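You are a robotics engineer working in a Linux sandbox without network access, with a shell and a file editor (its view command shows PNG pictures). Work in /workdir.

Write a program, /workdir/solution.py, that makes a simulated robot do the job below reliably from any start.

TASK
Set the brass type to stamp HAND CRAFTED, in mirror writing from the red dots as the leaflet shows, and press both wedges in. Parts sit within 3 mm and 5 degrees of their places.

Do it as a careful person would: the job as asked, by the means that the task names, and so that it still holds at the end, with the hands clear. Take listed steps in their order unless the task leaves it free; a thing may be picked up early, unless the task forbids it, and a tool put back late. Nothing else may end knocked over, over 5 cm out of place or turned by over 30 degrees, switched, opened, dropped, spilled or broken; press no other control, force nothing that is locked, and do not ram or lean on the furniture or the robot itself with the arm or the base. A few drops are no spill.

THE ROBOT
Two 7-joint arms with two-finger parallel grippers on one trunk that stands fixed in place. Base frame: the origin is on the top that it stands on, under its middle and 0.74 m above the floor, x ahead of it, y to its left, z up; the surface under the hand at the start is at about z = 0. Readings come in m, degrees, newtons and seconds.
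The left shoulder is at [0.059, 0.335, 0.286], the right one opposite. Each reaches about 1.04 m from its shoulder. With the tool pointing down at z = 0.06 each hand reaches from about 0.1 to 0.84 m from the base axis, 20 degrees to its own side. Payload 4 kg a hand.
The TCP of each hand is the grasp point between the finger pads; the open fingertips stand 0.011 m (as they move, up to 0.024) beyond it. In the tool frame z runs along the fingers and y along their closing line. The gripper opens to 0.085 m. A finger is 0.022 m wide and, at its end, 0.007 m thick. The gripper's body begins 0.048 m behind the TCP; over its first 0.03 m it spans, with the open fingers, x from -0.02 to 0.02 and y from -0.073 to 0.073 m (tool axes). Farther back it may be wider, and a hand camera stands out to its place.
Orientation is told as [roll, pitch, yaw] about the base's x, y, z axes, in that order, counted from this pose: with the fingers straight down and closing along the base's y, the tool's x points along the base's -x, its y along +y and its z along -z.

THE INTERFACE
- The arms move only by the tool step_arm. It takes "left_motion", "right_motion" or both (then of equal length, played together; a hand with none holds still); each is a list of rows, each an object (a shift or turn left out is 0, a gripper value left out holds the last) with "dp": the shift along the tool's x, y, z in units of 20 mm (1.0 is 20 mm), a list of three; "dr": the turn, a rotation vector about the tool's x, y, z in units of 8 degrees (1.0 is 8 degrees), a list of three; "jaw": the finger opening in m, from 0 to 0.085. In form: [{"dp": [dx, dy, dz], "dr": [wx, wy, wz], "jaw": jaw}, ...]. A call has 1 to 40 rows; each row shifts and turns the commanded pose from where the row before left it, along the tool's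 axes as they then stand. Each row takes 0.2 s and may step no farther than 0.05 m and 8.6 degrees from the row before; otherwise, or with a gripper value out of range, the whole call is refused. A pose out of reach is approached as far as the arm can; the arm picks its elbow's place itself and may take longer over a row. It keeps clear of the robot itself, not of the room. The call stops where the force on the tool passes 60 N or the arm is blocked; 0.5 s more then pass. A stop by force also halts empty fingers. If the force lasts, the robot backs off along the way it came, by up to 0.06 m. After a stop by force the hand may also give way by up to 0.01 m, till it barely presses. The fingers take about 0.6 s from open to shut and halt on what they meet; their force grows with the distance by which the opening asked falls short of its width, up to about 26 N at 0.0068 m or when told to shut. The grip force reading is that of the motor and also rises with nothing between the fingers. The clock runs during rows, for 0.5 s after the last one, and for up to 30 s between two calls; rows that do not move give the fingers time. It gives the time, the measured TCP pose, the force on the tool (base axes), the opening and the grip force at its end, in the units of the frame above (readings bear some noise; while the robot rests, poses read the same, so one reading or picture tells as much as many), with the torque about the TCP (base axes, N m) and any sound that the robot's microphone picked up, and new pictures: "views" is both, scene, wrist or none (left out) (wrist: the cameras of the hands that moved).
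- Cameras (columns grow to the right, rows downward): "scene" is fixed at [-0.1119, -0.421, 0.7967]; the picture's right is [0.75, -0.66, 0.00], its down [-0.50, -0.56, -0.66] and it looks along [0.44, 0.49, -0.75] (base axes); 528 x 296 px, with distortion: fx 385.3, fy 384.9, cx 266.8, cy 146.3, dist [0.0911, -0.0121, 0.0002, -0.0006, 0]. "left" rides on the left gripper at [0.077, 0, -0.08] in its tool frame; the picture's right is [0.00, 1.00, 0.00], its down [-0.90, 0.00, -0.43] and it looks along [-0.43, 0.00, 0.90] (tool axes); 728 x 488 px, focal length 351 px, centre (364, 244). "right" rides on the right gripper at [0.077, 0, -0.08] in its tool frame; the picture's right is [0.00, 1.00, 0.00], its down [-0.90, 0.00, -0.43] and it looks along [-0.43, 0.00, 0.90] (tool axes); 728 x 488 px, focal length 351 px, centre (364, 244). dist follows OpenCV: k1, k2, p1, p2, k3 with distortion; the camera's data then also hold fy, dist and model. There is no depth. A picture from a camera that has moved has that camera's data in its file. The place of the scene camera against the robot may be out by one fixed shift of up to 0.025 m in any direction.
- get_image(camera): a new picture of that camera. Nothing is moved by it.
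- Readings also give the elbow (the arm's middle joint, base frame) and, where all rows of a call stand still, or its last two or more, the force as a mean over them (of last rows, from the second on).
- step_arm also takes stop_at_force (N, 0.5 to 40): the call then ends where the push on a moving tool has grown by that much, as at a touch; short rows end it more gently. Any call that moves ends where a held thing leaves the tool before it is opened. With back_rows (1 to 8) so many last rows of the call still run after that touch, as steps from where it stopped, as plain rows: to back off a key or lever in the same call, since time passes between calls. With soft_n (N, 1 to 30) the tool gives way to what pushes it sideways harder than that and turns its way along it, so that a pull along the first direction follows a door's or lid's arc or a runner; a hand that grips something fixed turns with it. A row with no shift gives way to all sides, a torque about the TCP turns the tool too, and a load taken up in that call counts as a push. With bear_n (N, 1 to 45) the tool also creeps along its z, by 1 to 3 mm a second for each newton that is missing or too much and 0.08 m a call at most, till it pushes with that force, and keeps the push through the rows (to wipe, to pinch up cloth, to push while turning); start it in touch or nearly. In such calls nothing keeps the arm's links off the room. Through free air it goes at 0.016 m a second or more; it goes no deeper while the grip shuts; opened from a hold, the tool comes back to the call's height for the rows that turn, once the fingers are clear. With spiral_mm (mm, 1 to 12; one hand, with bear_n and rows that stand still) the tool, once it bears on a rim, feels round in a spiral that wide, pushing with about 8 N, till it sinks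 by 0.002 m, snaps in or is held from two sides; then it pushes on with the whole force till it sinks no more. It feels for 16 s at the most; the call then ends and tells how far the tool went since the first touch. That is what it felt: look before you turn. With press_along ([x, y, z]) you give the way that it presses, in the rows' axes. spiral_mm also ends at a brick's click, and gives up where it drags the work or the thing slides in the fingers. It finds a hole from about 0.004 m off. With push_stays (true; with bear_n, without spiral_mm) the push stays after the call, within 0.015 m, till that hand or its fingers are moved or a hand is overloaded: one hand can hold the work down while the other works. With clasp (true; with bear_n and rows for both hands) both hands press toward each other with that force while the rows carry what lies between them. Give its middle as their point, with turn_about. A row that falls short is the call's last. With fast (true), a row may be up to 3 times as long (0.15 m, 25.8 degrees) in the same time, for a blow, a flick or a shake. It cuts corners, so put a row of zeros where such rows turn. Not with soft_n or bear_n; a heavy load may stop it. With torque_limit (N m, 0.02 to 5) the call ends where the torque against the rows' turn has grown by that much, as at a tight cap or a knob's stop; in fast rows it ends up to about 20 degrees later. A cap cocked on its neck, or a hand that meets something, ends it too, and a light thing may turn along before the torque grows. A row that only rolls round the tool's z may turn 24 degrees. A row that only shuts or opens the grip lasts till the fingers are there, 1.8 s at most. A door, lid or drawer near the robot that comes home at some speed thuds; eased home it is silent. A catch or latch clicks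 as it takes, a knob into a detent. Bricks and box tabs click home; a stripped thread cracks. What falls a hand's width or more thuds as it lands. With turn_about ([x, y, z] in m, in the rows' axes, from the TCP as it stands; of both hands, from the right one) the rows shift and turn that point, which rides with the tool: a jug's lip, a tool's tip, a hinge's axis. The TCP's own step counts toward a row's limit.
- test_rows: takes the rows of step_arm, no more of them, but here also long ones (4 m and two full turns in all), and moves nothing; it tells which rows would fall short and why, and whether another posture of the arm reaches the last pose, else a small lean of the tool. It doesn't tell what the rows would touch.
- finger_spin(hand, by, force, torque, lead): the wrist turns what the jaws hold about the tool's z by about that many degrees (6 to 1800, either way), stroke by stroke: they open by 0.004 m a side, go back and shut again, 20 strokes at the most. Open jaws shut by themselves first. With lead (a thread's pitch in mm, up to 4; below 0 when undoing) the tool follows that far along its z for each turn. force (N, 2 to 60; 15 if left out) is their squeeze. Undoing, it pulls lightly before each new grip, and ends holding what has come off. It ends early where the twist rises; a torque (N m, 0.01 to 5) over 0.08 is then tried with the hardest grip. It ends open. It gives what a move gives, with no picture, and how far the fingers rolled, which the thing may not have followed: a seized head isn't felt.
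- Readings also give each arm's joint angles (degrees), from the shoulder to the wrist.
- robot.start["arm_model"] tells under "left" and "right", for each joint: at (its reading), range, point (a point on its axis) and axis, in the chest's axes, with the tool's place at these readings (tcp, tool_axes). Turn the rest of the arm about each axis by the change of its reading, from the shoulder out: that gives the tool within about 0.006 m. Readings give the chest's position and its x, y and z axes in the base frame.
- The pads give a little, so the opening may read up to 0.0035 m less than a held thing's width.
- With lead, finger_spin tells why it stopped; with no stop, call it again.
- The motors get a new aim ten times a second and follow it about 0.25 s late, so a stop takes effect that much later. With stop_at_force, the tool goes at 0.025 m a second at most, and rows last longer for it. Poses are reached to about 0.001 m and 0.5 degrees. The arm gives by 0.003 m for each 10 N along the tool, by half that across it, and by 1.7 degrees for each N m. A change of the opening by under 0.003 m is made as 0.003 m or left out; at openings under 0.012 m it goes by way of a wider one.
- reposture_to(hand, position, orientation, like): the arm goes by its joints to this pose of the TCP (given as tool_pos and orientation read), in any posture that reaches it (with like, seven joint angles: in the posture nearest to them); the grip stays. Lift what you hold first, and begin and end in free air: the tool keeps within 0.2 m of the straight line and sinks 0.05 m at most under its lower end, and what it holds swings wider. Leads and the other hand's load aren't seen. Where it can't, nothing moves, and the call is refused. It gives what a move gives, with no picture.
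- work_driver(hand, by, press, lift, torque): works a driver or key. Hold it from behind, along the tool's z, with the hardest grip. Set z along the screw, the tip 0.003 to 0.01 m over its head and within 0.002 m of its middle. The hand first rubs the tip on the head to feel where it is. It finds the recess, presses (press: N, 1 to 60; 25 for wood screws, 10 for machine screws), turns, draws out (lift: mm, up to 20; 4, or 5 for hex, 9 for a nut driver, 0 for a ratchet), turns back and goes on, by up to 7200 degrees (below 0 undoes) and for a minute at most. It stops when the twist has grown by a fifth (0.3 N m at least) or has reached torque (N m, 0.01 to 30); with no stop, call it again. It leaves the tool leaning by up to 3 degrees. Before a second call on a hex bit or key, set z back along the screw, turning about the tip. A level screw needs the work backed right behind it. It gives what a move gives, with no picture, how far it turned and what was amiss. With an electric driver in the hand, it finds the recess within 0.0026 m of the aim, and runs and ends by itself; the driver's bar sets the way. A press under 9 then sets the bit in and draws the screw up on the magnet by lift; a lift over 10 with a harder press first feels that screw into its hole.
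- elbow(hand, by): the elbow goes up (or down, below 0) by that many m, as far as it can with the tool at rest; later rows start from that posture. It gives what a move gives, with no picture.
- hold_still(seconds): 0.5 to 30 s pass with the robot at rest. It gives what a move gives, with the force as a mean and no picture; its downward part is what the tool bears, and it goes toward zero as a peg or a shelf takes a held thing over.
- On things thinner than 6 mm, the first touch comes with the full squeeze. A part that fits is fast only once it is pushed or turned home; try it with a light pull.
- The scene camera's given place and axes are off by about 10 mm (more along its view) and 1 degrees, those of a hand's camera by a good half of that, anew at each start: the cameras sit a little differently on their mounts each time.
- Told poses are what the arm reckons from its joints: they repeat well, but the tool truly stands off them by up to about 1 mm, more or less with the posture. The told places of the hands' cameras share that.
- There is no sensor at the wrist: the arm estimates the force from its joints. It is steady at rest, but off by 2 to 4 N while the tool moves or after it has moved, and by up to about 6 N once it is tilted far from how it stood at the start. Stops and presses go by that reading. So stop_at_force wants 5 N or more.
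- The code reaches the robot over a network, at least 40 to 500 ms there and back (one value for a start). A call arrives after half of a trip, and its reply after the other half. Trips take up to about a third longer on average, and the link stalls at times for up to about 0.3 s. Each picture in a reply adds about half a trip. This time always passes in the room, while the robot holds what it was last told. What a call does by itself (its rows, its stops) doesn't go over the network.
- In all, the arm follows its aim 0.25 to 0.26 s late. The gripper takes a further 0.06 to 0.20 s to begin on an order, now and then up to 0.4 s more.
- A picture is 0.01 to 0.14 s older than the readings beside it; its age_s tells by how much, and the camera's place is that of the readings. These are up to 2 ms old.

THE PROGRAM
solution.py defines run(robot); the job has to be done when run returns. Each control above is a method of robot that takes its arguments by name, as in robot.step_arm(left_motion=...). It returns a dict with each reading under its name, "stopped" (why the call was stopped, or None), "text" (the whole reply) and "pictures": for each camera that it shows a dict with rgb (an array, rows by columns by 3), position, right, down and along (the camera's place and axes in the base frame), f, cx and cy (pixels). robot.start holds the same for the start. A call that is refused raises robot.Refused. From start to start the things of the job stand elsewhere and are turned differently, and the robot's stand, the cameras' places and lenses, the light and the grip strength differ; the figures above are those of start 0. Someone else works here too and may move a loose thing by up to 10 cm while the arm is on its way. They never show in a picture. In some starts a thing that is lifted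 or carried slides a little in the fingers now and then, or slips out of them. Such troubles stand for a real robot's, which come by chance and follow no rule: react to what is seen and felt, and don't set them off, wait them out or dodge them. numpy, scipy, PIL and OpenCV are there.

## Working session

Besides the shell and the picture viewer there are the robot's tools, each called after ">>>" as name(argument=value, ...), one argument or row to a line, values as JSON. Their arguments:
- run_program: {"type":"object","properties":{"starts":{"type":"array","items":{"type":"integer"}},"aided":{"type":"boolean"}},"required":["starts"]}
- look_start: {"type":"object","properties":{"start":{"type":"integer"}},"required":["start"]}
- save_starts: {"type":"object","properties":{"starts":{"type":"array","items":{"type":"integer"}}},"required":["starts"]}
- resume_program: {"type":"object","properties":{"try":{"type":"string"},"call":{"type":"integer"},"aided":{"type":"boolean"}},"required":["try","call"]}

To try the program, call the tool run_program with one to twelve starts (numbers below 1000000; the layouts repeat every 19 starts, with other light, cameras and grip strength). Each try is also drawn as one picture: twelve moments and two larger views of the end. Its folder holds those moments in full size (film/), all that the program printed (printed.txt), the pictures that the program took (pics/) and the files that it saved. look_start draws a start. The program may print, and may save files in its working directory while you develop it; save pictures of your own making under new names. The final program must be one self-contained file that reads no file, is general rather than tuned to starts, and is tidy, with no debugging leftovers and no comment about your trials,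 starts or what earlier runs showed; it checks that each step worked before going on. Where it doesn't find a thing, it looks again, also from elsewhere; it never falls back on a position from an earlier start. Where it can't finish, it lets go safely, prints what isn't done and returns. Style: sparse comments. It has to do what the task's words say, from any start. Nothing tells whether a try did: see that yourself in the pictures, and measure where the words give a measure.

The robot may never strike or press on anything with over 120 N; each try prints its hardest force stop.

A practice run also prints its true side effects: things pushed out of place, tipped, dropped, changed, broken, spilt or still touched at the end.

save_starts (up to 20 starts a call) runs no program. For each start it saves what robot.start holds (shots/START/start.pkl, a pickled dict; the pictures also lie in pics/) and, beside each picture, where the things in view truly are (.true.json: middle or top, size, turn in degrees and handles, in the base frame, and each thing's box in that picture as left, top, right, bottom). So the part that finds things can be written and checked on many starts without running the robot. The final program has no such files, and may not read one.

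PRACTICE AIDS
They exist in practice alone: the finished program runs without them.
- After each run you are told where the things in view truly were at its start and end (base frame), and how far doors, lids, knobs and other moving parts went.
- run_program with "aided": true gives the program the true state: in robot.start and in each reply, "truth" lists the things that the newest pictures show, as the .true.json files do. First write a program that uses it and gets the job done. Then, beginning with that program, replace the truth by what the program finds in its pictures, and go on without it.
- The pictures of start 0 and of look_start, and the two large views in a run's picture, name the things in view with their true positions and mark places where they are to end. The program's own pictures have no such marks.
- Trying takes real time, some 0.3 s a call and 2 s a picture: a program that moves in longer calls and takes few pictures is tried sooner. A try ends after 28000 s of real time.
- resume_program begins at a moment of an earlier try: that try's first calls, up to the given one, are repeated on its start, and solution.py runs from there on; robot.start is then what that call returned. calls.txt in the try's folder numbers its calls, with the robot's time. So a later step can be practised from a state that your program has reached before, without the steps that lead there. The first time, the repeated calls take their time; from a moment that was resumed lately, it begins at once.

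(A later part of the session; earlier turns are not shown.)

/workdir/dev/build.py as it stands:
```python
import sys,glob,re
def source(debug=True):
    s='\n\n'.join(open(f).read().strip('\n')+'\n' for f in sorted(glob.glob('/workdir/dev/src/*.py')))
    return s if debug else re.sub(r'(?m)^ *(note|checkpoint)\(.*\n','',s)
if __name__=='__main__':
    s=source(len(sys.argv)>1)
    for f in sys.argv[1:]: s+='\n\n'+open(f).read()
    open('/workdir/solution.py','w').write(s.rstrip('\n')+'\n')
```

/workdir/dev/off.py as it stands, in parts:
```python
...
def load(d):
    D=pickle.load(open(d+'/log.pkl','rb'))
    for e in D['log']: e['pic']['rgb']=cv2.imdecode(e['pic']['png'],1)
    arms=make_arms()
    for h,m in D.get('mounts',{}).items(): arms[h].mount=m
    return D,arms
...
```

>>> run_program(
  starts=[105,206,316,410,508,602,702,813,910,1007],
)

```text
start 105: the program ran to its end; ended at 1153 s after 513 calls; force stops 0; side effects: none; picture: runs/030_start105/film.png
truly, at the start (base frame, m): diamond type block middle [0.302, 0.209, 0.023], turned 46.0 degrees; letter h type block middle [0.305, -0.276, 0.023], turned 143.0 degrees; letter a type block middle [0.269, 0.109, 0.023], turned 105.0 degrees; letter n type block middle [0.181, -0.198, 0.023], turned 152.0 degrees; letter d type block middle [0.145, -0.061, 0.023], turned -124.0 degrees; diamond type block middle [0.229, 0.328, 0.023], turned -21.0 degrees; letter c type block middle [0.306, 0.327, 0.023], turned -10.0 degrees; letter r type block middle [0.353, -0.007, 0.023], turned -108.0 degrees; letter a type block middle [0.158, 0.156, 0.023], turned 34.0 degrees; letter f type block middle [0.204, -0.289, 0.023], turned -141.0 degrees; letter t type block middle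 [0.265, -0.275, 0.023], turned -95.0 degrees; letter e type block middle [0.111, -0.06, 0.011], turned 149.0 degrees; letter d type block middle [0.356, 0.098, 0.023], turned 29.0 degrees; locking wedge middle [0.197, 0.091, 0.018], turned -14.0 degrees; locking wedge middle [0.147, 0.091, 0.018], turned 72.0 degrees; type leaflet middle [0.569, 0.012, 0.133], turned -92.0 degrees
truly, at the end (base frame, m): diamond type block middle [0.303, -0.028, 0.034], turned -90.0 degrees; letter h type block middle [0.303, -0.012, 0.034], turned -90.0 degrees; letter a type block middle [0.303, 0.001, 0.034], turned -90.0 degrees; letter n type block middle [0.302, 0.015, 0.034], turned -90.0 degrees; letter d type block middle [0.258, 0.047, 0.034], turned -90.0 degrees; diamond type block middle [0.303, 0.044, 0.034], turned -90.0 degrees; letter c type block middle [0.259, -0.031, 0.034], turned -90.0 degrees; letter r type block middle [0.259, -0.018, 0.034], turned -90.0 degrees; letter a type block middle [0.258, -0.004, 0.034], turned -90.0 degrees; letter f type block middle [0.258, 0.009, 0.034], turned -90.0 degrees; letter t type block middle [0.258, 0.021, 0.034], turned -90.0 degrees; letter e type block middle [0.259, 0.034, 0.034], turned -90.0 degrees; letter d type block middle [0.303, 0.028, 0.034], turned -90.0 degrees; locking wedge middle [0.302, 0.061, 0.033], turned -90.0 degrees; locking wedge middle [0.258, 0.061, 0.033], turned -90.0 degrees; letter b type block middle [0.24, 0.282, 0.023], turned -90.0 degrees
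Setback: the letter N was not where it had been seen
Both rows are set and wedged.

start 206: the program ran to its end; ended at 1043 s after 516 calls; force stops 0; side effects: none; picture: runs/030_start206/film.png
truly, at the start (base frame, m): diamond type block middle [0.326, 0.311, 0.023], turned 127.0 degrees; letter h type block middle [0.403, 0.013, 0.023], turned -95.0 degrees; letter a type block middle [0.338, 0.085, 0.023], turned -104.0 degrees; letter n type block middle [0.239, -0.244, 0.023], turned 117.0 degrees; letter d type block middle [0.227, 0.021, 0.023], turned 84.0 degrees; diamond type block middle [0.249, 0.248, 0.023], turned -24.0 degrees; letter c type block middle [0.385, 0.234, 0.023], turned 39.0 degrees; letter r type block middle [0.249, -0.2, 0.023], turned 144.0 degrees; letter a type block middle [0.192, 0.065, 0.023], turned 176.0 degrees; letter f type block middle [0.246, -0.312, 0.023], turned -105.0 degrees; letter t type block middle [0.358, -0.333, 0.023], turned -104.0 degrees; letter e type block middle [0.209, -0.165, 0.023], turned -160.0 degrees; letter d type block middle [0.227, -0.05, 0.023], turned -102.0 degrees; locking wedge middle [0.259, 0.036, 0.018], turned -157.0 degrees; locking wedge middle [0.192, -0.121, 0.018], turned -172.0 degrees; letter b type block middle [0.29, 0.232, 0.023], turned -90.0 degrees
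truly, at the end (base frame, m): diamond type block middle [0.352, -0.006, 0.034], turned 90.0 degrees; letter h type block middle [0.352, -0.062, 0.034], turned -90.0 degrees; letter a type block middle [0.352, -0.049, 0.034], turned -90.0 degrees; letter n type block middle [0.352, -0.035, 0.034], turned 90.0 degrees; letter d type block middle [0.308, -0.003, 0.034], turned -90.0 degrees; diamond type block middle [0.352, -0.078, 0.034], turned -90.0 degrees; letter c type block middle [0.308, -0.081, 0.034], turned -90.0 degrees; letter r type block middle [0.309, -0.068, 0.034], turned -90.0 degrees; letter a type block middle [0.308, -0.054, 0.034], turned -90.0 degrees; letter f type block middle [0.309, -0.041, 0.034], turned -90.0 degrees; letter t type block middle [0.308, -0.029, 0.034], turned -90.0 degrees; letter e type block middle [0.308, -0.016, 0.034], turned -90.0 degrees; letter d type block middle [0.352, -0.022, 0.034], turned -90.0 degrees; locking wedge middle [0.352, 0.011, 0.033], turned -90.0 degrees; locking wedge middle [0.308, 0.011, 0.033], turned 90.0 degrees; letter b type block middle [0.29, 0.232, 0.023], turned -90.0 degrees
Setback: the letter F was not where it had been seen
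Setback: stopped (left hand): the held thing left the tool; the commanded pose is now the measured one
Both rows are set and wedged.

start 316: the program ran to its end; ended at 848 s after 470 calls; force stops 0; side effects: none; picture: runs/030_start316/film.png
truly, at the start (base frame, m): diamond type block middle [0.242, 0.218, 0.023], turned 120.0 degrees; letter h type block middle [0.178, -0.131, 0.006], turned -2.0 degrees; letter a type block middle [0.237, 0.125, 0.023], turned -42.0 degrees; letter n type block middle [0.421, -0.28, 0.023], turned 100.0 degrees; letter d type block middle [0.166, -0.099, 0.011], turned -46.0 degrees; diamond type block middle [0.337, 0.279, 0.023], turned 170.0 degrees; letter c type block middle [0.397, 0.311, 0.023], turned -130.0 degrees; letter r type block middle [0.212, -0.076, 0.023], turned 99.0 degrees; letter a type block middle [0.416, 0.122, 0.023], turned -155.0 degrees; letter f type block middle [0.234, -0.246, 0.023], turned -147.0 degrees; letter t type block middle [0.37, -0.323, 0.023], turned -155.0 degrees; letter e type block middle [0.166, 0.03, 0.011], turned 126.0 degrees; letter d type block middle [0.203, -0.188, 0.023], turned 30.0 degrees; locking wedge middle [0.176, -0.037, 0.006], turned -174.0 degrees; locking wedge middle [0.228, -0.323, 0.018], turned -96.0 degrees; type leaflet middle [0.587, -0.051, 0.133], turned -90.0 degrees
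truly, at the end (base frame, m): diamond type block middle [0.352, -0.078, 0.034], turned 90.0 degrees; letter h type block middle [0.352, -0.062, 0.034], turned -90.0 degrees; letter a type block middle [0.308, -0.054, 0.034], turned -90.0 degrees; letter n type block middle [0.352, -0.035, 0.034], turned 90.0 degrees; letter d type block middle [0.352, -0.022, 0.034], turned -90.0 degrees; diamond type block middle [0.352, -0.006, 0.034], turned 90.0 degrees; letter c type block middle [0.308, -0.081, 0.034], turned -90.0 degrees; letter r type block middle [0.308, -0.068, 0.034], turned -90.0 degrees; letter a type block middle [0.352, -0.049, 0.034], turned -90.0 degrees; letter f type block middle [0.308, -0.041, 0.034], turned -90.0 degrees; letter t type block middle [0.308, -0.029, 0.034], turned -90.0 degrees; letter e type block middle [0.308, -0.016, 0.034], turned -90.0 degrees; letter d type block middle [0.308, -0.003, 0.034], turned -90.0 degrees; locking wedge middle [0.352, 0.011, 0.033], turned 90.0 degrees; locking wedge middle [0.308, 0.011, 0.033], turned -90.0 degrees; letter b type block middle [0.29, 0.232, 0.023], turned -90.0 degrees
Setback: stopped (right hand): the held thing left the tool; the commanded pose is now the measured one
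Both rows are set and wedged.

start 410: the program ran to its end; ended at 791 s after 427 calls; force stops 0; side effects: none; picture: runs/030_start410/film.png
truly, at the start (base frame, m): diamond type block middle [0.279, 0.214, 0.023], turned -8.0 degrees; letter h type block middle [0.456, -0.073, 0.023], turned -16.0 degrees; letter a type block middle [0.29, 0.154, 0.023], turned -7.0 degrees; letter n type block middle [0.363, -0.229, 0.023], turned 10.0 degrees; letter d type block middle [0.311, 0.022, 0.023], turned -136.0 degrees; diamond type block middle [0.326, 0.312, 0.023], turned -78.0 degrees; letter c type block middle [0.222, 0.204, 0.011], turned -91.0 degrees; letter r type block middle [0.379, -0.131, 0.023], turned 62.0 degrees; letter a type block middle [0.272, -0.077, 0.023], turned 105.0 degrees; letter f type block middle [0.256, -0.289, 0.023], turned 164.0 degrees; letter t type block middle [0.219, 0.055, 0.011], turned -41.0 degrees; letter e type block middle [0.392, -0.084, 0.023], turned 89.0 degrees; letter d type block middle [0.227, 0.096, 0.011], turned 88.0 degrees; locking wedge middle [0.204, -0.104, 0.006], turned 99.0 degrees; locking wedge middle [0.438, -0.202, 0.018], turned 4.0 degrees; letter p type block middle [0.34, -0.156, 0.023], turned -90.0 degrees
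truly, at the end (base frame, m): diamond type block middle [0.402, -0.028, 0.034], turned -90.0 degrees; letter h type block middle [0.402, -0.012, 0.034], turned -90.0 degrees; letter a type block middle [0.358, -0.004, 0.034], turned -90.0 degrees; letter n type block middle [0.402, 0.015, 0.034], turned 90.0 degrees; letter d type block middle [0.402, 0.028, 0.034], turned -90.0 degrees; diamond type block middle [0.402, 0.044, 0.034], turned -90.0 degrees; letter c type block middle [0.358, -0.031, 0.034], turned -90.0 degrees; letter r type block middle [0.358, -0.018, 0.034], turned -90.0 degrees; letter a type block middle [0.402, 0.001, 0.034], turned -90.0 degrees; letter f type block middle [0.359, 0.009, 0.034], turned -90.0 degrees; letter t type block middle [0.358, 0.021, 0.034], turned -90.0 degrees; letter e type block middle [0.358, 0.034, 0.034], turned -90.0 degrees; letter d type block middle [0.359, 0.047, 0.034], turned -90.0 degrees; locking wedge middle [0.402, 0.061, 0.033], turned 90.0 degrees; locking wedge middle [0.358, 0.061, 0.033], turned 90.0 degrees; letter b type block middle [0.34, 0.282, 0.023], turned -90.0 degrees
Both rows are set and wedged.

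start 508: the program ran to its end; ended at 762 s after 393 calls; force stops 0; side effects: none; picture: runs/030_start508/film.png
truly, at the start (base frame, m): diamond type block middle [0.438, 0.199, 0.023], turned -2.0 degrees; letter h type block middle [0.423, -0.295, 0.023], turned -58.0 degrees; letter a type block middle [0.2, 0.063, 0.011], turned 24.0 degrees; letter n type block middle [0.332, -0.266, 0.023], turned 137.0 degrees; letter d type block middle [0.209, -0.113, 0.011], turned 157.0 degrees; diamond type block middle [0.251, 0.197, 0.023], turned 136.0 degrees; letter c type block middle [0.404, 0.226, 0.023], turned -84.0 degrees; letter r type block middle [0.48, -0.221, 0.023], turned -59.0 degrees; letter a type block middle [0.443, 0.105, 0.023], turned -54.0 degrees; letter f type block middle [0.274, 0.089, 0.023], turned -135.0 degrees; letter t type block middle [0.431, -0.071, 0.023], turned -177.0 degrees; letter e type block middle [0.4, 0.176, 0.023], turned -103.0 degrees; letter d type block middle [0.39, 0.13, 0.023], turned 93.0 degrees; locking wedge middle [0.313, 0.005, 0.018], turned 6.0 degrees; locking wedge middle [0.294, 0.161, 0.018], turned 58.0 degrees; letter b type block middle [0.34, 0.282, 0.023], turned -90.0 degrees
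truly, at the end (base frame, m): diamond type block middle [0.402, -0.028, 0.034], turned -90.0 degrees; letter h type block middle [0.402, -0.012, 0.034], turned -90.0 degrees; letter a type block middle [0.358, -0.004, 0.034], turned -90.0 degrees; letter n type block middle [0.402, 0.015, 0.034], turned 90.0 degrees; letter d type block middle [0.358, 0.047, 0.034], turned -90.0 degrees; diamond type block middle [0.402, 0.044, 0.034], turned 90.0 degrees; letter c type block middle [0.358, -0.031, 0.034], turned -90.0 degrees; letter r type block middle [0.358, -0.017, 0.034], turned -90.0 degrees; letter a type block middle [0.402, 0.001, 0.034], turned -90.0 degrees; letter f type block middle [0.359, 0.009, 0.034], turned -90.0 degrees; letter t type block middle [0.359, 0.021, 0.034], turned -90.0 degrees; letter e type block middle [0.358, 0.034, 0.034], turned -90.0 degrees; letter d type block middle [0.402, 0.028, 0.034], turned -90.0 degrees; locking wedge middle [0.402, 0.061, 0.033], turned -90.0 degrees; locking wedge middle [0.358, 0.061, 0.033], turned 89.0 degrees; letter b type block middle [0.34, 0.282, 0.023], turned -90.0 degrees
Both rows are set and wedged.

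start 602: the program ran to its end; ended at 1325 s after 683 calls; force stops 0; side effects: none; picture: runs/030_start602/film.png
truly, at the start (base frame, m): diamond type block middle [0.285, 0.321, 0.023], turned 10.0 degrees; letter h type block middle [0.289, -0.166, 0.023], turned 37.0 degrees; letter a type block middle [0.235, 0.126, 0.023], turned 120.0 degrees; letter n type block middle [0.368, -0.103, 0.023], turned 67.0 degrees; letter d type block middle [0.101, -0.05, 0.011], turned 159.0 degrees; diamond type block middle [0.292, 0.276, 0.023], turned 167.0 degrees; letter c type block middle [0.089, 0.025, 0.011], turned -13.0 degrees; letter r type block middle [0.362, -0.042, 0.023], turned 124.0 degrees; letter a type block middle [0.211, -0.181, 0.023], turned -91.0 degrees; letter f type block middle [0.386, -0.303, 0.023], turned 6.0 degrees; letter t type block middle [0.16, -0.296, 0.023], turned -20.0 degrees; letter e type block middle [0.288, 0.182, 0.023], turned -13.0 degrees; letter d type block middle [0.213, 0.023, 0.023], turned 28.0 degrees; locking wedge middle [0.183, -0.075, 0.018], turned 163.0 degrees; locking wedge middle [0.278, -0.25, 0.018], turned 115.0 degrees; type leaflet middle [0.537, -0.105, 0.133], turned -91.0 degrees
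truly, at the end (base frame, m): diamond type block middle [0.302, 0.044, 0.034], turned -90.0 degrees; letter h type block middle [0.302, -0.012, 0.034], turned 90.0 degrees; letter a type block middle [0.258, -0.004, 0.034], turned -90.0 degrees; letter n type block middle [0.302, 0.015, 0.034], turned 90.0 degrees; letter d type block middle [0.258, 0.047, 0.034], turned -90.0 degrees; diamond type block middle [0.302, -0.028, 0.034], turned 90.0 degrees; letter c type block middle [0.258, -0.031, 0.034], turned -90.0 degrees; letter r type block middle [0.258, -0.017, 0.034], turned -90.0 degrees; letter a type block middle [0.302, 0.001, 0.034], turned -90.0 degrees; letter f type block middle [0.258, 0.009, 0.034], turned -90.0 degrees; letter t type block middle [0.259, 0.021, 0.034], turned -90.0 degrees; letter e type block middle [0.258, 0.034, 0.034], turned -90.0 degrees; letter d type block middle [0.302, 0.028, 0.034], turned -90.0 degrees; locking wedge middle [0.302, 0.061, 0.033], turned 90.0 degrees; locking wedge middle [0.258, 0.061, 0.033], turned 90.0 degrees; letter b type block middle [0.24, 0.282, 0.023], turned -90.0 degrees
Setback: the letter H was not where it had been seen
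Setback: stopped (right hand): the held thing left the tool; the commanded pose is now the measured one
Setback: the letter C slipped
Setback: the letter A slipped
Both rows are set and wedged.

start 702: the program ran to its end; ended at 873 s after 474 calls; force stops 0; side effects: none; picture: runs/030_start702/film.png
truly, at the start (base frame, m): diamond type block middle [0.449, 0.173, 0.023], turned 178.0 degrees; letter h type block middle [0.465, -0.249, 0.023], turned 40.0 degrees; letter a type block middle [0.304, 0.025, 0.023], turned -97.0 degrees; letter n type block middle [0.218, -0.26, 0.011], turned 129.0 degrees; letter d type block middle [0.285, 0.087, 0.023], turned 116.0 degrees; diamond type block middle [0.309, 0.145, 0.023], turned 159.0 degrees; letter c type block middle [0.397, 0.23, 0.023], turned -74.0 degrees; letter r type block middle [0.226, -0.065, 0.011], turned -26.0 degrees; letter a type block middle [0.369, -0.196, 0.023], turned -81.0 degrees; letter f type block middle [0.208, -0.15, 0.011], turned -138.0 degrees; letter t type block middle [0.301, -0.322, 0.023], turned -13.0 degrees; letter e type block middle [0.288, -0.205, 0.023], turned 68.0 degrees; letter d type block middle [0.23, -0.007, 0.011], turned -170.0 degrees; locking wedge middle [0.408, -0.22, 0.018], turned -119.0 degrees; locking wedge middle [0.257, -0.189, 0.018], turned -90.0 degrees; type leaflet middle [0.65, -0.184, 0.133], turned -88.0 degrees
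truly, at the end (base frame, m): diamond type block middle [0.402, -0.056, 0.034], turned 90.0 degrees; letter h type block middle [0.402, -0.112, 0.034], turned 90.0 degrees; letter a type block middle [0.358, -0.103, 0.034], turned -90.0 degrees; letter n type block middle [0.402, -0.085, 0.034], turned 90.0 degrees; letter d type block middle [0.358, -0.053, 0.034], turned -90.0 degrees; diamond type block middle [0.403, -0.128, 0.034], turned 90.0 degrees; letter c type block middle [0.359, -0.131, 0.034], turned -90.0 degrees; letter r type block middle [0.358, -0.117, 0.034], turned -90.0 degrees; letter a type block middle [0.402, -0.099, 0.034], turned -90.0 degrees; letter f type block middle [0.358, -0.091, 0.034], turned -90.0 degrees; letter t type block middle [0.358, -0.078, 0.034], turned -90.0 degrees; letter e type block middle [0.358, -0.066, 0.034], turned -90.0 degrees; letter d type block middle [0.402, -0.072, 0.034], turned -90.0 degrees; locking wedge middle [0.402, -0.039, 0.033], turned 90.0 degrees; locking wedge middle [0.358, -0.039, 0.033], turned 91.0 degrees; letter p type block middle [0.34, -0.256, 0.023], turned -90.0 degrees
Setback: the wedge has shifted in the fingers
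Setback: the wedge has shifted in the fingers
Both rows are set and wedged.

start 813: the program ran to its end; ended at 1053 s after 527 calls; force stops 0; side effects: none; picture: runs/030_start813/film.png
truly, at the start (base frame, m): diamond type block middle [0.275, 0.153, 0.023], turned 78.0 degrees; letter h type block middle [0.259, -0.332, 0.023], turned -95.0 degrees; letter a type block middle [0.291, -0.199, 0.023], turned 165.0 degrees; letter n type block middle [0.278, -0.168, 0.023], turned 67.0 degrees; letter d type block middle [0.315, 0.008, 0.023], turned -17.0 degrees; diamond type block middle [0.267, 0.095, 0.023], turned -126.0 degrees; letter c type block middle [0.436, 0.269, 0.023], turned -144.0 degrees; letter r type block middle [0.293, -0.1, 0.023], turned 178.0 degrees; letter a type block middle [0.257, 0.059, 0.023], turned 160.0 degrees; letter f type block middle [0.465, -0.227, 0.023], turned 74.0 degrees; letter t type block middle [0.28, -0.261, 0.023], turned 40.0 degrees; letter e type block middle [0.362, 0.073, 0.023], turned 19.0 degrees; letter d type block middle [0.417, -0.258, 0.023], turned -174.0 degrees; locking wedge middle [0.213, 0.068, 0.006], turned -32.0 degrees; locking wedge middle [0.332, -0.4, 0.018], turned 79.0 degrees; type leaflet middle [0.643, -0.137, 0.133], turned -92.0 degrees
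truly, at the end (base frame, m): diamond type block middle [0.402, -0.056, 0.034], turned 90.0 degrees; letter h type block middle [0.403, -0.112, 0.034], turned -90.0 degrees; letter a type block middle [0.402, -0.099, 0.034], turned -90.0 degrees; letter n type block middle [0.403, -0.085, 0.034], turned 90.0 degrees; letter d type block middle [0.403, -0.072, 0.034], turned -90.0 degrees; diamond type block middle [0.402, -0.128, 0.034], turned -90.0 degrees; letter c type block middle [0.358, -0.131, 0.034], turned -90.0 degrees; letter r type block middle [0.359, -0.117, 0.034], turned -90.0 degrees; letter a type block middle [0.358, -0.103, 0.034], turned -90.0 degrees; letter f type block middle [0.358, -0.091, 0.034], turned -90.0 degrees; letter t type block middle [0.358, -0.078, 0.034], turned -90.0 degrees; letter e type block middle [0.359, -0.066, 0.034], turned -90.0 degrees; letter d type block middle [0.358, -0.053, 0.034], turned -90.0 degrees; locking wedge middle [0.402, -0.039, 0.033], turned -90.0 degrees; locking wedge middle [0.358, -0.039, 0.033], turned 90.0 degrees; letter p type block middle [0.34, -0.256, 0.023], turned -90.0 degrees
Setback: the letter R slipped
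Setback: the letter A slipped
Setback: the letter A slipped
Setback: stopped (left hand): the held thing left the tool; the commanded pose is now the measured one
Setback: the wedge has shifted in the fingers
Setback: the wedge has shifted in the fingers
Both rows are set and wedged.

start 910: the program ran to its end; ended at 853 s after 435 calls; force stops 0; side effects: none; picture: runs/030_start910/film.png
truly, at the start (base frame, m): diamond type block middle [0.295, 0.456, 0.023], turned -40.0 degrees; letter h type block middle [0.212, 0.068, 0.023], turned -64.0 degrees; letter a type block middle [0.418, 0.098, 0.023], turned 175.0 degrees; letter n type block middle [0.171, 0.051, 0.011], turned 26.0 degrees; letter d type block middle [0.215, 0.023, 0.023], turned -173.0 degrees; diamond type block middle [0.302, 0.316, 0.023], turned -170.0 degrees; letter c type block middle [0.234, 0.415, 0.023], turned 26.0 degrees; letter r type block middle [0.413, -0.015, 0.023], turned -165.0 degrees; letter a type block middle [0.401, 0.176, 0.023], turned 167.0 degrees; letter f type block middle [0.174, 0.155, 0.011], turned 30.0 degrees; letter t type block middle [0.359, -0.195, 0.023], turned 101.0 degrees; letter e type block middle [0.178, -0.109, 0.011], turned -46.0 degrees; letter d type block middle [0.215, -0.053, 0.023], turned -10.0 degrees; locking wedge middle [0.371, -0.127, 0.018], turned 173.0 degrees; locking wedge middle [0.304, -0.183, 0.018], turned -35.0 degrees; type holder middle [0.33, 0.115, 0.022], turned -90.0 degrees
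truly, at the end (base frame, m): diamond type block middle [0.352, 0.144, 0.034], turned -90.0 degrees; letter n type block middle [0.352, 0.115, 0.034], turned 90.0 degrees; letter d type block middle [0.353, 0.128, 0.034], turned -90.0 degrees; diamond type block middle [0.352, 0.072, 0.034], turned 90.0 degrees; letter d type block middle [0.308, 0.147, 0.034], turned -90.0 degrees; locking wedge middle [0.352, 0.161, 0.033], turned 90.0 degrees; locking wedge middle [0.308, 0.161, 0.033], turned -90.0 degrees; letter b type block middle [0.29, 0.382, 0.023], turned -90.0 degrees; type holder middle [0.33, 0.115, 0.022], turned -90.0 degrees; type board middle [0.33, 0.115, 0.006], turned -90.0 degrees; letter p type block middle [0.29, -0.056, 0.023], turned -90.0 degrees; duster middle [0.345, 0.636, 0.019], its own corners [[0.279, 0.567, 0.002], [0.244, 0.651, 0.011], [0.418, 0.638, 0.001], [0.38, 0.551, 0.001]], 24% lying open; type leaflet middle [0.629, 0.075, 0.133], turned -91.0 degrees; letter o type block middle [0.29, -0.008, 0.023], turned -90.0 degrees
Setback: the diamond was not where it had been seen
Both rows are set and wedged.

start 1007: the program ran to its end; ended at 855 s after 412 calls; force stops 0; side effects: none; picture: runs/030_start1007/film.png
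truly, at the start (base frame, m): diamond type block middle [0.368, 0.219, 0.023], turned 14.0 degrees; letter h type block middle [0.402, -0.299, 0.023], turned 125.0 degrees; letter a type block middle [0.249, 0.121, 0.023], turned -37.0 degrees; letter n type block middle [0.147, -0.12, 0.011], turned 15.0 degrees; letter d type block middle [0.331, 0.107, 0.023], turned -108.0 degrees; diamond type block middle [0.382, 0.294, 0.023], turned 57.0 degrees; letter c type block middle [0.244, 0.208, 0.023], turned -143.0 degrees; letter r type block middle [0.218, -0.097, 0.023], turned 29.0 degrees; letter a type block middle [0.397, -0.166, 0.023], turned 79.0 degrees; letter f type block middle [0.393, -0.243, 0.023], turned -130.0 degrees; letter t type block middle [0.248, -0.139, 0.023], turned 146.0 degrees; letter e type block middle [0.165, -0.03, 0.011], turned 175.0 degrees; letter d type block middle [0.249, 0.05, 0.023], turned -86.0 degrees; locking wedge middle [0.335, -0.227, 0.018], turned -170.0 degrees; locking wedge middle [0.155, -0.169, 0.006], turned -73.0 degrees; type leaflet middle [0.616, -0.04, 0.133], turned -92.0 degrees
truly, at the end (base frame, m): diamond type block middle [0.352, -0.078, 0.034], turned -90.0 degrees; letter h type block middle [0.352, -0.062, 0.034], turned 90.0 degrees; letter a type block middle [0.308, -0.054, 0.034], turned -90.0 degrees; letter n type block middle [0.352, -0.035, 0.034], turned 90.0 degrees; letter d type block middle [0.308, -0.003, 0.034], turned -90.0 degrees; diamond type block middle [0.352, -0.006, 0.034], turned 90.0 degrees; letter c type block middle [0.309, -0.081, 0.034], turned -90.0 degrees; letter r type block middle [0.309, -0.068, 0.034], turned -90.0 degrees; letter a type block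 middle [0.352, -0.049, 0.034], turned -90.0 degrees; letter f type block middle [0.308, -0.041, 0.034], turned -90.0 degrees; letter t type block middle [0.308, -0.029, 0.034], turned -90.0 degrees; letter e type block middle [0.308, -0.016, 0.034], turned -90.0 degrees; letter d type block middle [0.352, -0.022, 0.034], turned -90.0 degrees; locking wedge middle [0.352, 0.011, 0.033], turned -90.0 degrees; locking wedge middle [0.308, 0.011, 0.033], turned 90.0 degrees; letter b type block middle [0.29, 0.232, 0.023], turned -90.0 degrees
Both rows are set and wedged.
```

View /workdir/runs/030_start910/film.png

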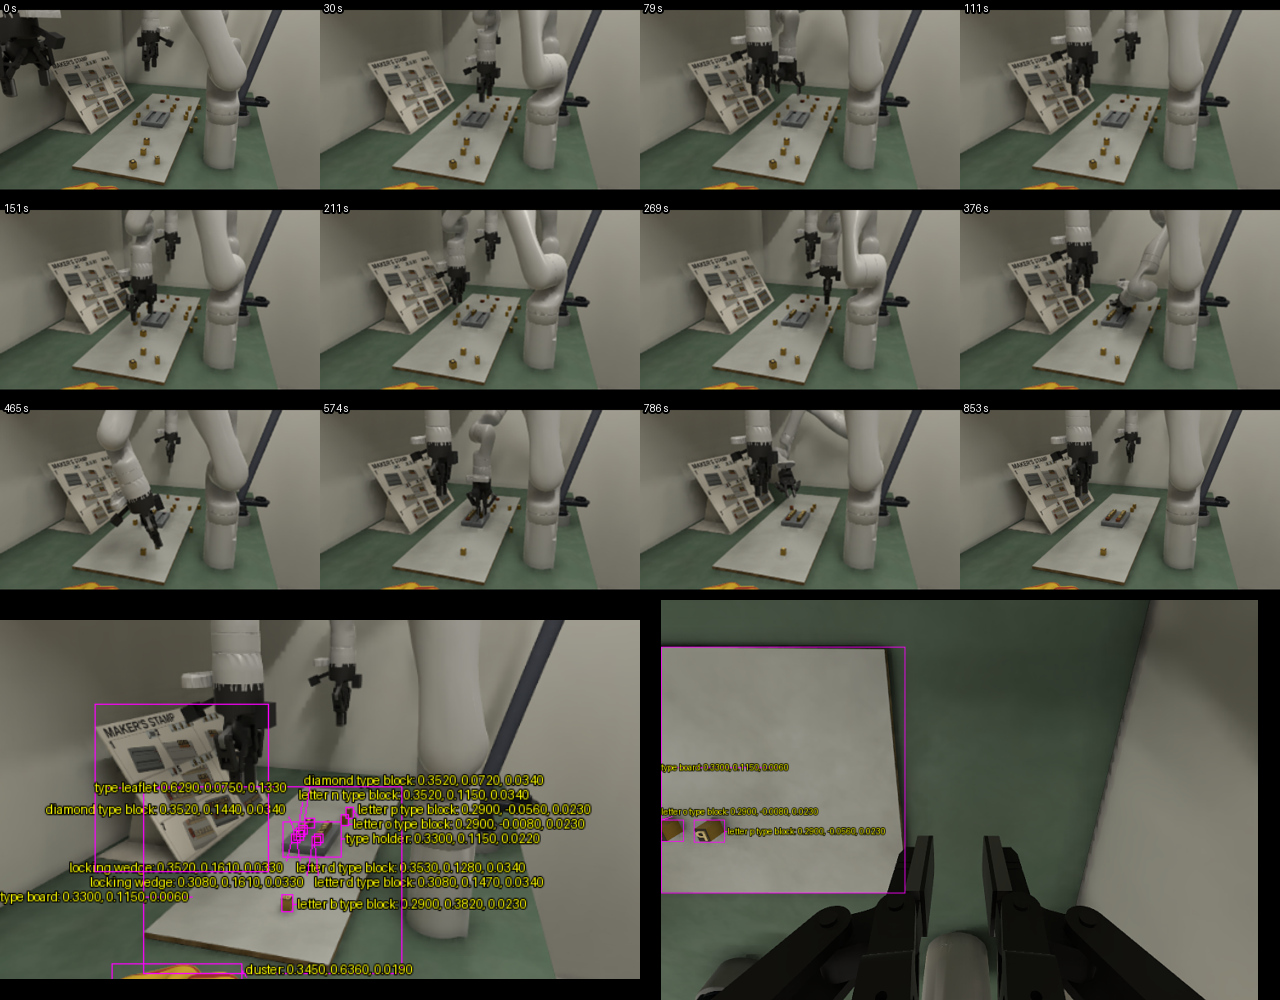

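```bash
cd /workdir && ls runs/030_start910/ runs/030_start910/film; ls runs/030_start910/pics | tail -8; tail -5 runs/030_start910/calls.txt; md5sum solution.py
```

```text
runs/030_start910/:
calls.txt
film
film.png
pics
printed.txt
solution.py

runs/030_start910/film:
00_0s.png
01_30s.png
02_79s.png
03_111s.png
04_151s.png
05_211s.png
06_269s.png
07_376s.png
08_465s.png
09_574s.png
10_786s.png
11_853s.png
462_left.json
462_left.png
468_left.json
468_left.png
480_left.json
480_left.png
483_left.json
483_left.png
431 836.5 s step_arm
432 842.6 s reposture_to
433 843.7 s step_arm
434 844.5 s step_arm
435 852.6 s reposture_to
54e008c0b45eeb31840047d8d12366ce  solution.py
```

```bash
cd /workdir && python3 - <<'E'
import cv2,json,glob,numpy as np
ims=[]
for f in sorted(glob.glob('runs/030_start910/pics/*_left.png'))[-3:]:
    j=json.load(open(f[:-4]+'.json')); im=cv2.imread(f)
    c=j.get('camera',j); d=np.array([.33,.115,.045])-c['position']
    u=c['cx']+c['f']*d@c['right']/(d@c['along']); v=c['cy']+c['f']*d@c['down']/(d@c['along'])
    ims.append(cv2.resize(cv2.getRectSubPix(im,(360,300),(float(u),float(v))),None,fx=1.2,fy=1.2))
cv2.imwrite('m.png',np.hstack(ims))
E
```

```text
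(no output)
```

View /workdir/m.png

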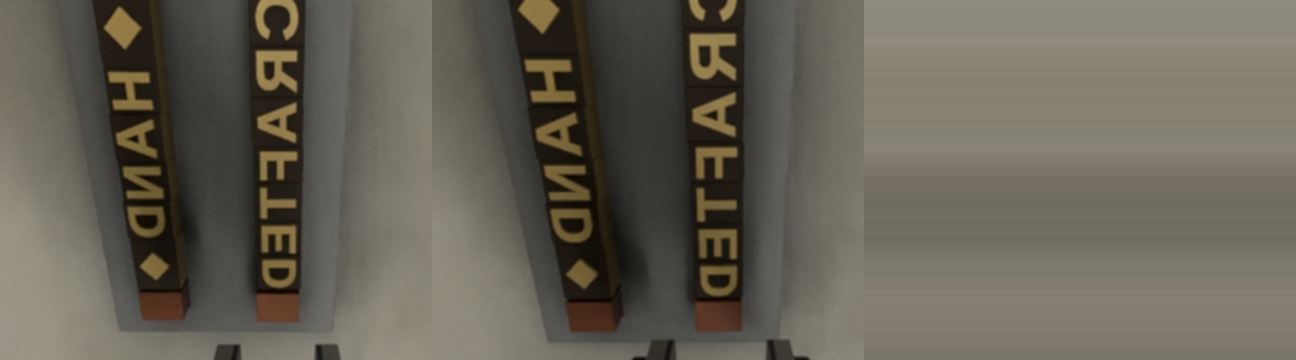

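```bash
cd /workdir && python3 dev/build.py dev/rec.py
```

```text
(no output)
```

>>> run_program(
  starts=[702,813],
  aided=true,
)

```text
start 702: the program ran to its end; ended at 781 s after 439 calls; force stops 0; side effects: none; picture: runs/031_start702/film.png
truly, at the start (base frame, m): diamond type block middle [0.449, 0.173, 0.023], turned 178.0 degrees; letter h type block middle [0.465, -0.249, 0.023], turned 40.0 degrees; letter a type block middle [0.304, 0.025, 0.023], turned -97.0 degrees; letter n type block middle [0.218, -0.26, 0.011], turned 129.0 degrees; letter d type block middle [0.285, 0.087, 0.023], turned 116.0 degrees; diamond type block middle [0.309, 0.145, 0.023], turned 159.0 degrees; letter c type block middle [0.397, 0.23, 0.023], turned -74.0 degrees; letter r type block middle [0.226, -0.065, 0.011], turned -26.0 degrees; letter a type block middle [0.369, -0.196, 0.023], turned -81.0 degrees; letter f type block middle [0.208, -0.15, 0.011], turned -138.0 degrees; letter t type block middle [0.301, -0.322, 0.023], turned -13.0 degrees; letter e type block middle [0.288, -0.205, 0.023], turned 68.0 degrees; letter d type block middle [0.23, -0.007, 0.011], turned -170.0 degrees; locking wedge middle [0.408, -0.22, 0.018], turned -119.0 degrees; locking wedge middle [0.257, -0.189, 0.018], turned -90.0 degrees; type leaflet middle [0.65, -0.184, 0.133], turned -88.0 degrees
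truly, at the end (base frame, m): diamond type block middle [0.402, -0.056, 0.034], turned 90.0 degrees; letter h type block middle [0.402, -0.112, 0.034], turned 90.0 degrees; letter a type block middle [0.358, -0.104, 0.034], turned -90.0 degrees; letter n type block middle [0.402, -0.085, 0.034], turned 90.0 degrees; letter d type block middle [0.358, -0.053, 0.034], turned -90.0 degrees; diamond type block middle [0.402, -0.128, 0.034], turned 90.0 degrees; letter c type block middle [0.358, -0.131, 0.034], turned -90.0 degrees; letter r type block middle [0.358, -0.117, 0.034], turned -90.0 degrees; letter a type block middle [0.402, -0.099, 0.034], turned -90.0 degrees; letter f type block middle [0.358, -0.091, 0.034], turned -90.0 degrees; letter t type block middle [0.358, -0.079, 0.034], turned -90.0 degrees; letter e type block middle [0.358, -0.066, 0.034], turned -90.0 degrees; letter d type block middle [0.402, -0.072, 0.034], turned -90.0 degrees; locking wedge middle [0.358, -0.039, 0.033], turned -90.0 degrees; locking wedge middle [0.402, -0.039, 0.033], turned 91.0 degrees; letter p type block middle [0.34, -0.256, 0.023], turned -90.0 degrees
Both rows are set and wedged.

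start 813: the program ran to its end; ended at 939 s after 464 calls; force stops 0; side effects: none; picture: runs/031_start813/film.png
truly, at the start (base frame, m): diamond type block middle [0.275, 0.153, 0.023], turned 78.0 degrees; letter h type block middle [0.259, -0.332, 0.023], turned -95.0 degrees; letter a type block middle [0.291, -0.199, 0.023], turned 165.0 degrees; letter n type block middle [0.278, -0.168, 0.023], turned 67.0 degrees; letter d type block middle [0.315, 0.008, 0.023], turned -17.0 degrees; diamond type block middle [0.267, 0.095, 0.023], turned -126.0 degrees; letter c type block middle [0.436, 0.269, 0.023], turned -144.0 degrees; letter r type block middle [0.293, -0.1, 0.023], turned 178.0 degrees; letter a type block middle [0.257, 0.059, 0.023], turned 160.0 degrees; letter f type block middle [0.465, -0.227, 0.023], turned 74.0 degrees; letter t type block middle [0.28, -0.261, 0.023], turned 40.0 degrees; letter e type block middle [0.362, 0.073, 0.023], turned 19.0 degrees; letter d type block middle [0.417, -0.258, 0.023], turned -174.0 degrees; locking wedge middle [0.213, 0.068, 0.006], turned -32.0 degrees; locking wedge middle [0.332, -0.4, 0.018], turned 79.0 degrees; type leaflet middle [0.643, -0.137, 0.133], turned -92.0 degrees
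truly, at the end (base frame, m): diamond type block middle [0.402, -0.056, 0.034], turned 90.0 degrees; letter h type block middle [0.402, -0.112, 0.034], turned -90.0 degrees; letter a type block middle [0.403, -0.099, 0.034], turned -90.0 degrees; letter n type block middle [0.403, -0.085, 0.034], turned 90.0 degrees; letter d type block middle [0.402, -0.072, 0.034], turned -90.0 degrees; diamond type block middle [0.402, -0.128, 0.034], turned -90.0 degrees; letter c type block middle [0.359, -0.131, 0.034], turned -90.0 degrees; letter r type block middle [0.359, -0.117, 0.034], turned -90.0 degrees; letter a type block middle [0.358, -0.104, 0.034], turned -90.0 degrees; letter f type block middle [0.358, -0.091, 0.034], turned -90.0 degrees; letter t type block middle [0.358, -0.079, 0.034], turned -90.0 degrees; letter e type block middle [0.358, -0.066, 0.034], turned -90.0 degrees; letter d type block middle [0.358, -0.053, 0.034], turned -90.0 degrees; locking wedge middle [0.402, -0.039, 0.033], turned -90.0 degrees; locking wedge middle [0.358, -0.039, 0.033], turned 90.0 degrees; letter p type block middle [0.34, -0.256, 0.023], turned -90.0 degrees
Setback: the letter H slipped
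Both rows are set and wedged.
```

```bash
cd /workdir && cp dev/final_v1.py solution.py; for d in runs/031_start*; do echo == $d; grep -E "grip wedge|TROUBLE" $d/dbg.txt | cut -c1-110; for n in $(grep "grip wedge" $d/dbg.txt | cut -d' ' -f1); do grep "^$n " $d/trace.txt | sed 's/q \[[^]]*\]//; s/  */ /g' | cut -c1-120; done; done; echo; grep -h "grip wedge" runs/027_*/dbg.txt | awk '{print $NF}' | sort | tr '\n' ' '
```

```text
== runs/031_start702
201 grip wedge [-0.3  0.   0. ] 0.53
420 grip wedge [ 0.1 -0.  -0. ] 0.6
201 386.5 step l [402.3 -33. 97.9] [ 0 0 -90] o 16.0 F [-1 0 -1] | locking [-6. -0. 26.] t0 
420 752.8 step r [358.8 -33. 98.2] [ 0 0 -90] o 16.0 F [ 0 -1 0] | locking [-6. 0. 25.] t0 
== runs/031_start813
69 TROUBLE the letter H slipped
231 grip wedge [0.5 0.  0. ] 0.62
442 grip wedge [0.3 0.1 0. ] 0.38
231 486.4 step r [402.3 -33. 97.7] [ 0 0 -90] o 16.1 F [-1 2 -2] | locking [-6. -0. 26.] t0 
442 899.9 step r [357.9 -32.6 98.3] [ 0 0 90] o 16.1 F [ 1 0 -1] | locking [ 6. -0. 26.] t0 

0.37 0.38 0.49 0.54 0.55 0.56 0.56 0.57 0.59 0.61 0.61 0.62 0.63 0.65 0.67 0.68 0.68 0.71 0.72 0.76 
```

```bash
cd /workdir && cat > dev/t32.py <<'E'
import cv2,json,glob,numpy as np
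ims=[]
for run in ('030_start702','030_start813'):
    for f in sorted(glob.glob('runs/%s/pics/*_[lr]*t.png'%run)):
        j=json.load(open(f[:-4]+'.json')); c=j.get('camera',j); im=cv2.imread(f)
        p=im[325:350,352:376].reshape(-1,3).astype(float).mean(0)
        if p[2]>1.45*p[1] and p[2]>1.5*p[0] and abs(c['position'][2]-.178)<.012 and c['along'][2]<-.88:
            crop=cv2.resize(im[255:415,294:434],None,fx=2.2,fy=2.2,interpolation=cv2.INTER_CUBIC)
            crop=np.clip(crop*(200/np.percentile(crop,95)),0,255).astype(np.uint8)
            cv2.putText(crop,run[-3:]+' '+f.split('/')[-1][:5],(5,20),0,.6,(0,0,255),2); ims.append(crop); print(f,np.round(c['position'],3))
ims+=[ims[0]*0]*(-len(ims)%4)
cv2.imwrite('m.png',np.vstack([np.hstack(ims[i:i+4]) for i in range(0,len(ims),4)]))
E
python3 dev/t32.py
```

```text
runs/030_start813/pics/227_right.png [0.402 0.044 0.179]
```

View /workdir/m.png

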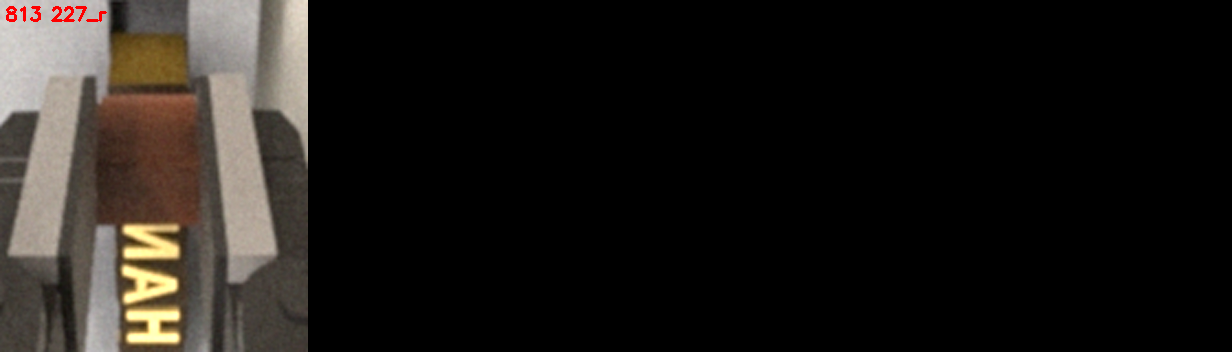

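```bash
cd /workdir && cat > dev/t32.py <<'E'
import cv2,json,glob,numpy as np
ims=[]
for run in ('030_start702','030_start813'):
    for f in sorted(glob.glob('runs/%s/pics/*_[lr]*t.png'%run)):
        j=json.load(open(f[:-4]+'.json')); c=j.get('camera',j); im=cv2.imread(f)
        P=np.array(c['position']); al=np.array(c['along']); h=-al[:2]/np.linalg.norm(al[:2]); tcp=P[:2]-h*.077
        if abs(P[2]-.178)<.008 and al[2]<-.88 and abs(tcp[1]+.039)<.0085 and min(abs(tcp[0]-.402),abs(tcp[0]-.358))<.004:
            crop=cv2.resize(im[245:415,309:419],None,fx=1.9,fy=1.9,interpolation=cv2.INTER_CUBIC)
            crop=np.clip(crop*(200/np.percentile(crop,95)),0,255).astype(np.uint8)
            cv2.putText(crop,run[-3:]+' '+f.split('/')[-1][:5]+' %d'%(tcp[0]*1000),(5,20),0,.55,(0,0,255),2); ims.append(crop)
ims+=[ims[0]*0]*(-len(ims)%7)
cv2.imwrite('m.png',np.vstack([np.hstack(ims[i:i+7]) for i in range(0,len(ims),7)]))
E
python3 dev/t32.py
```

```text
(no output)
```

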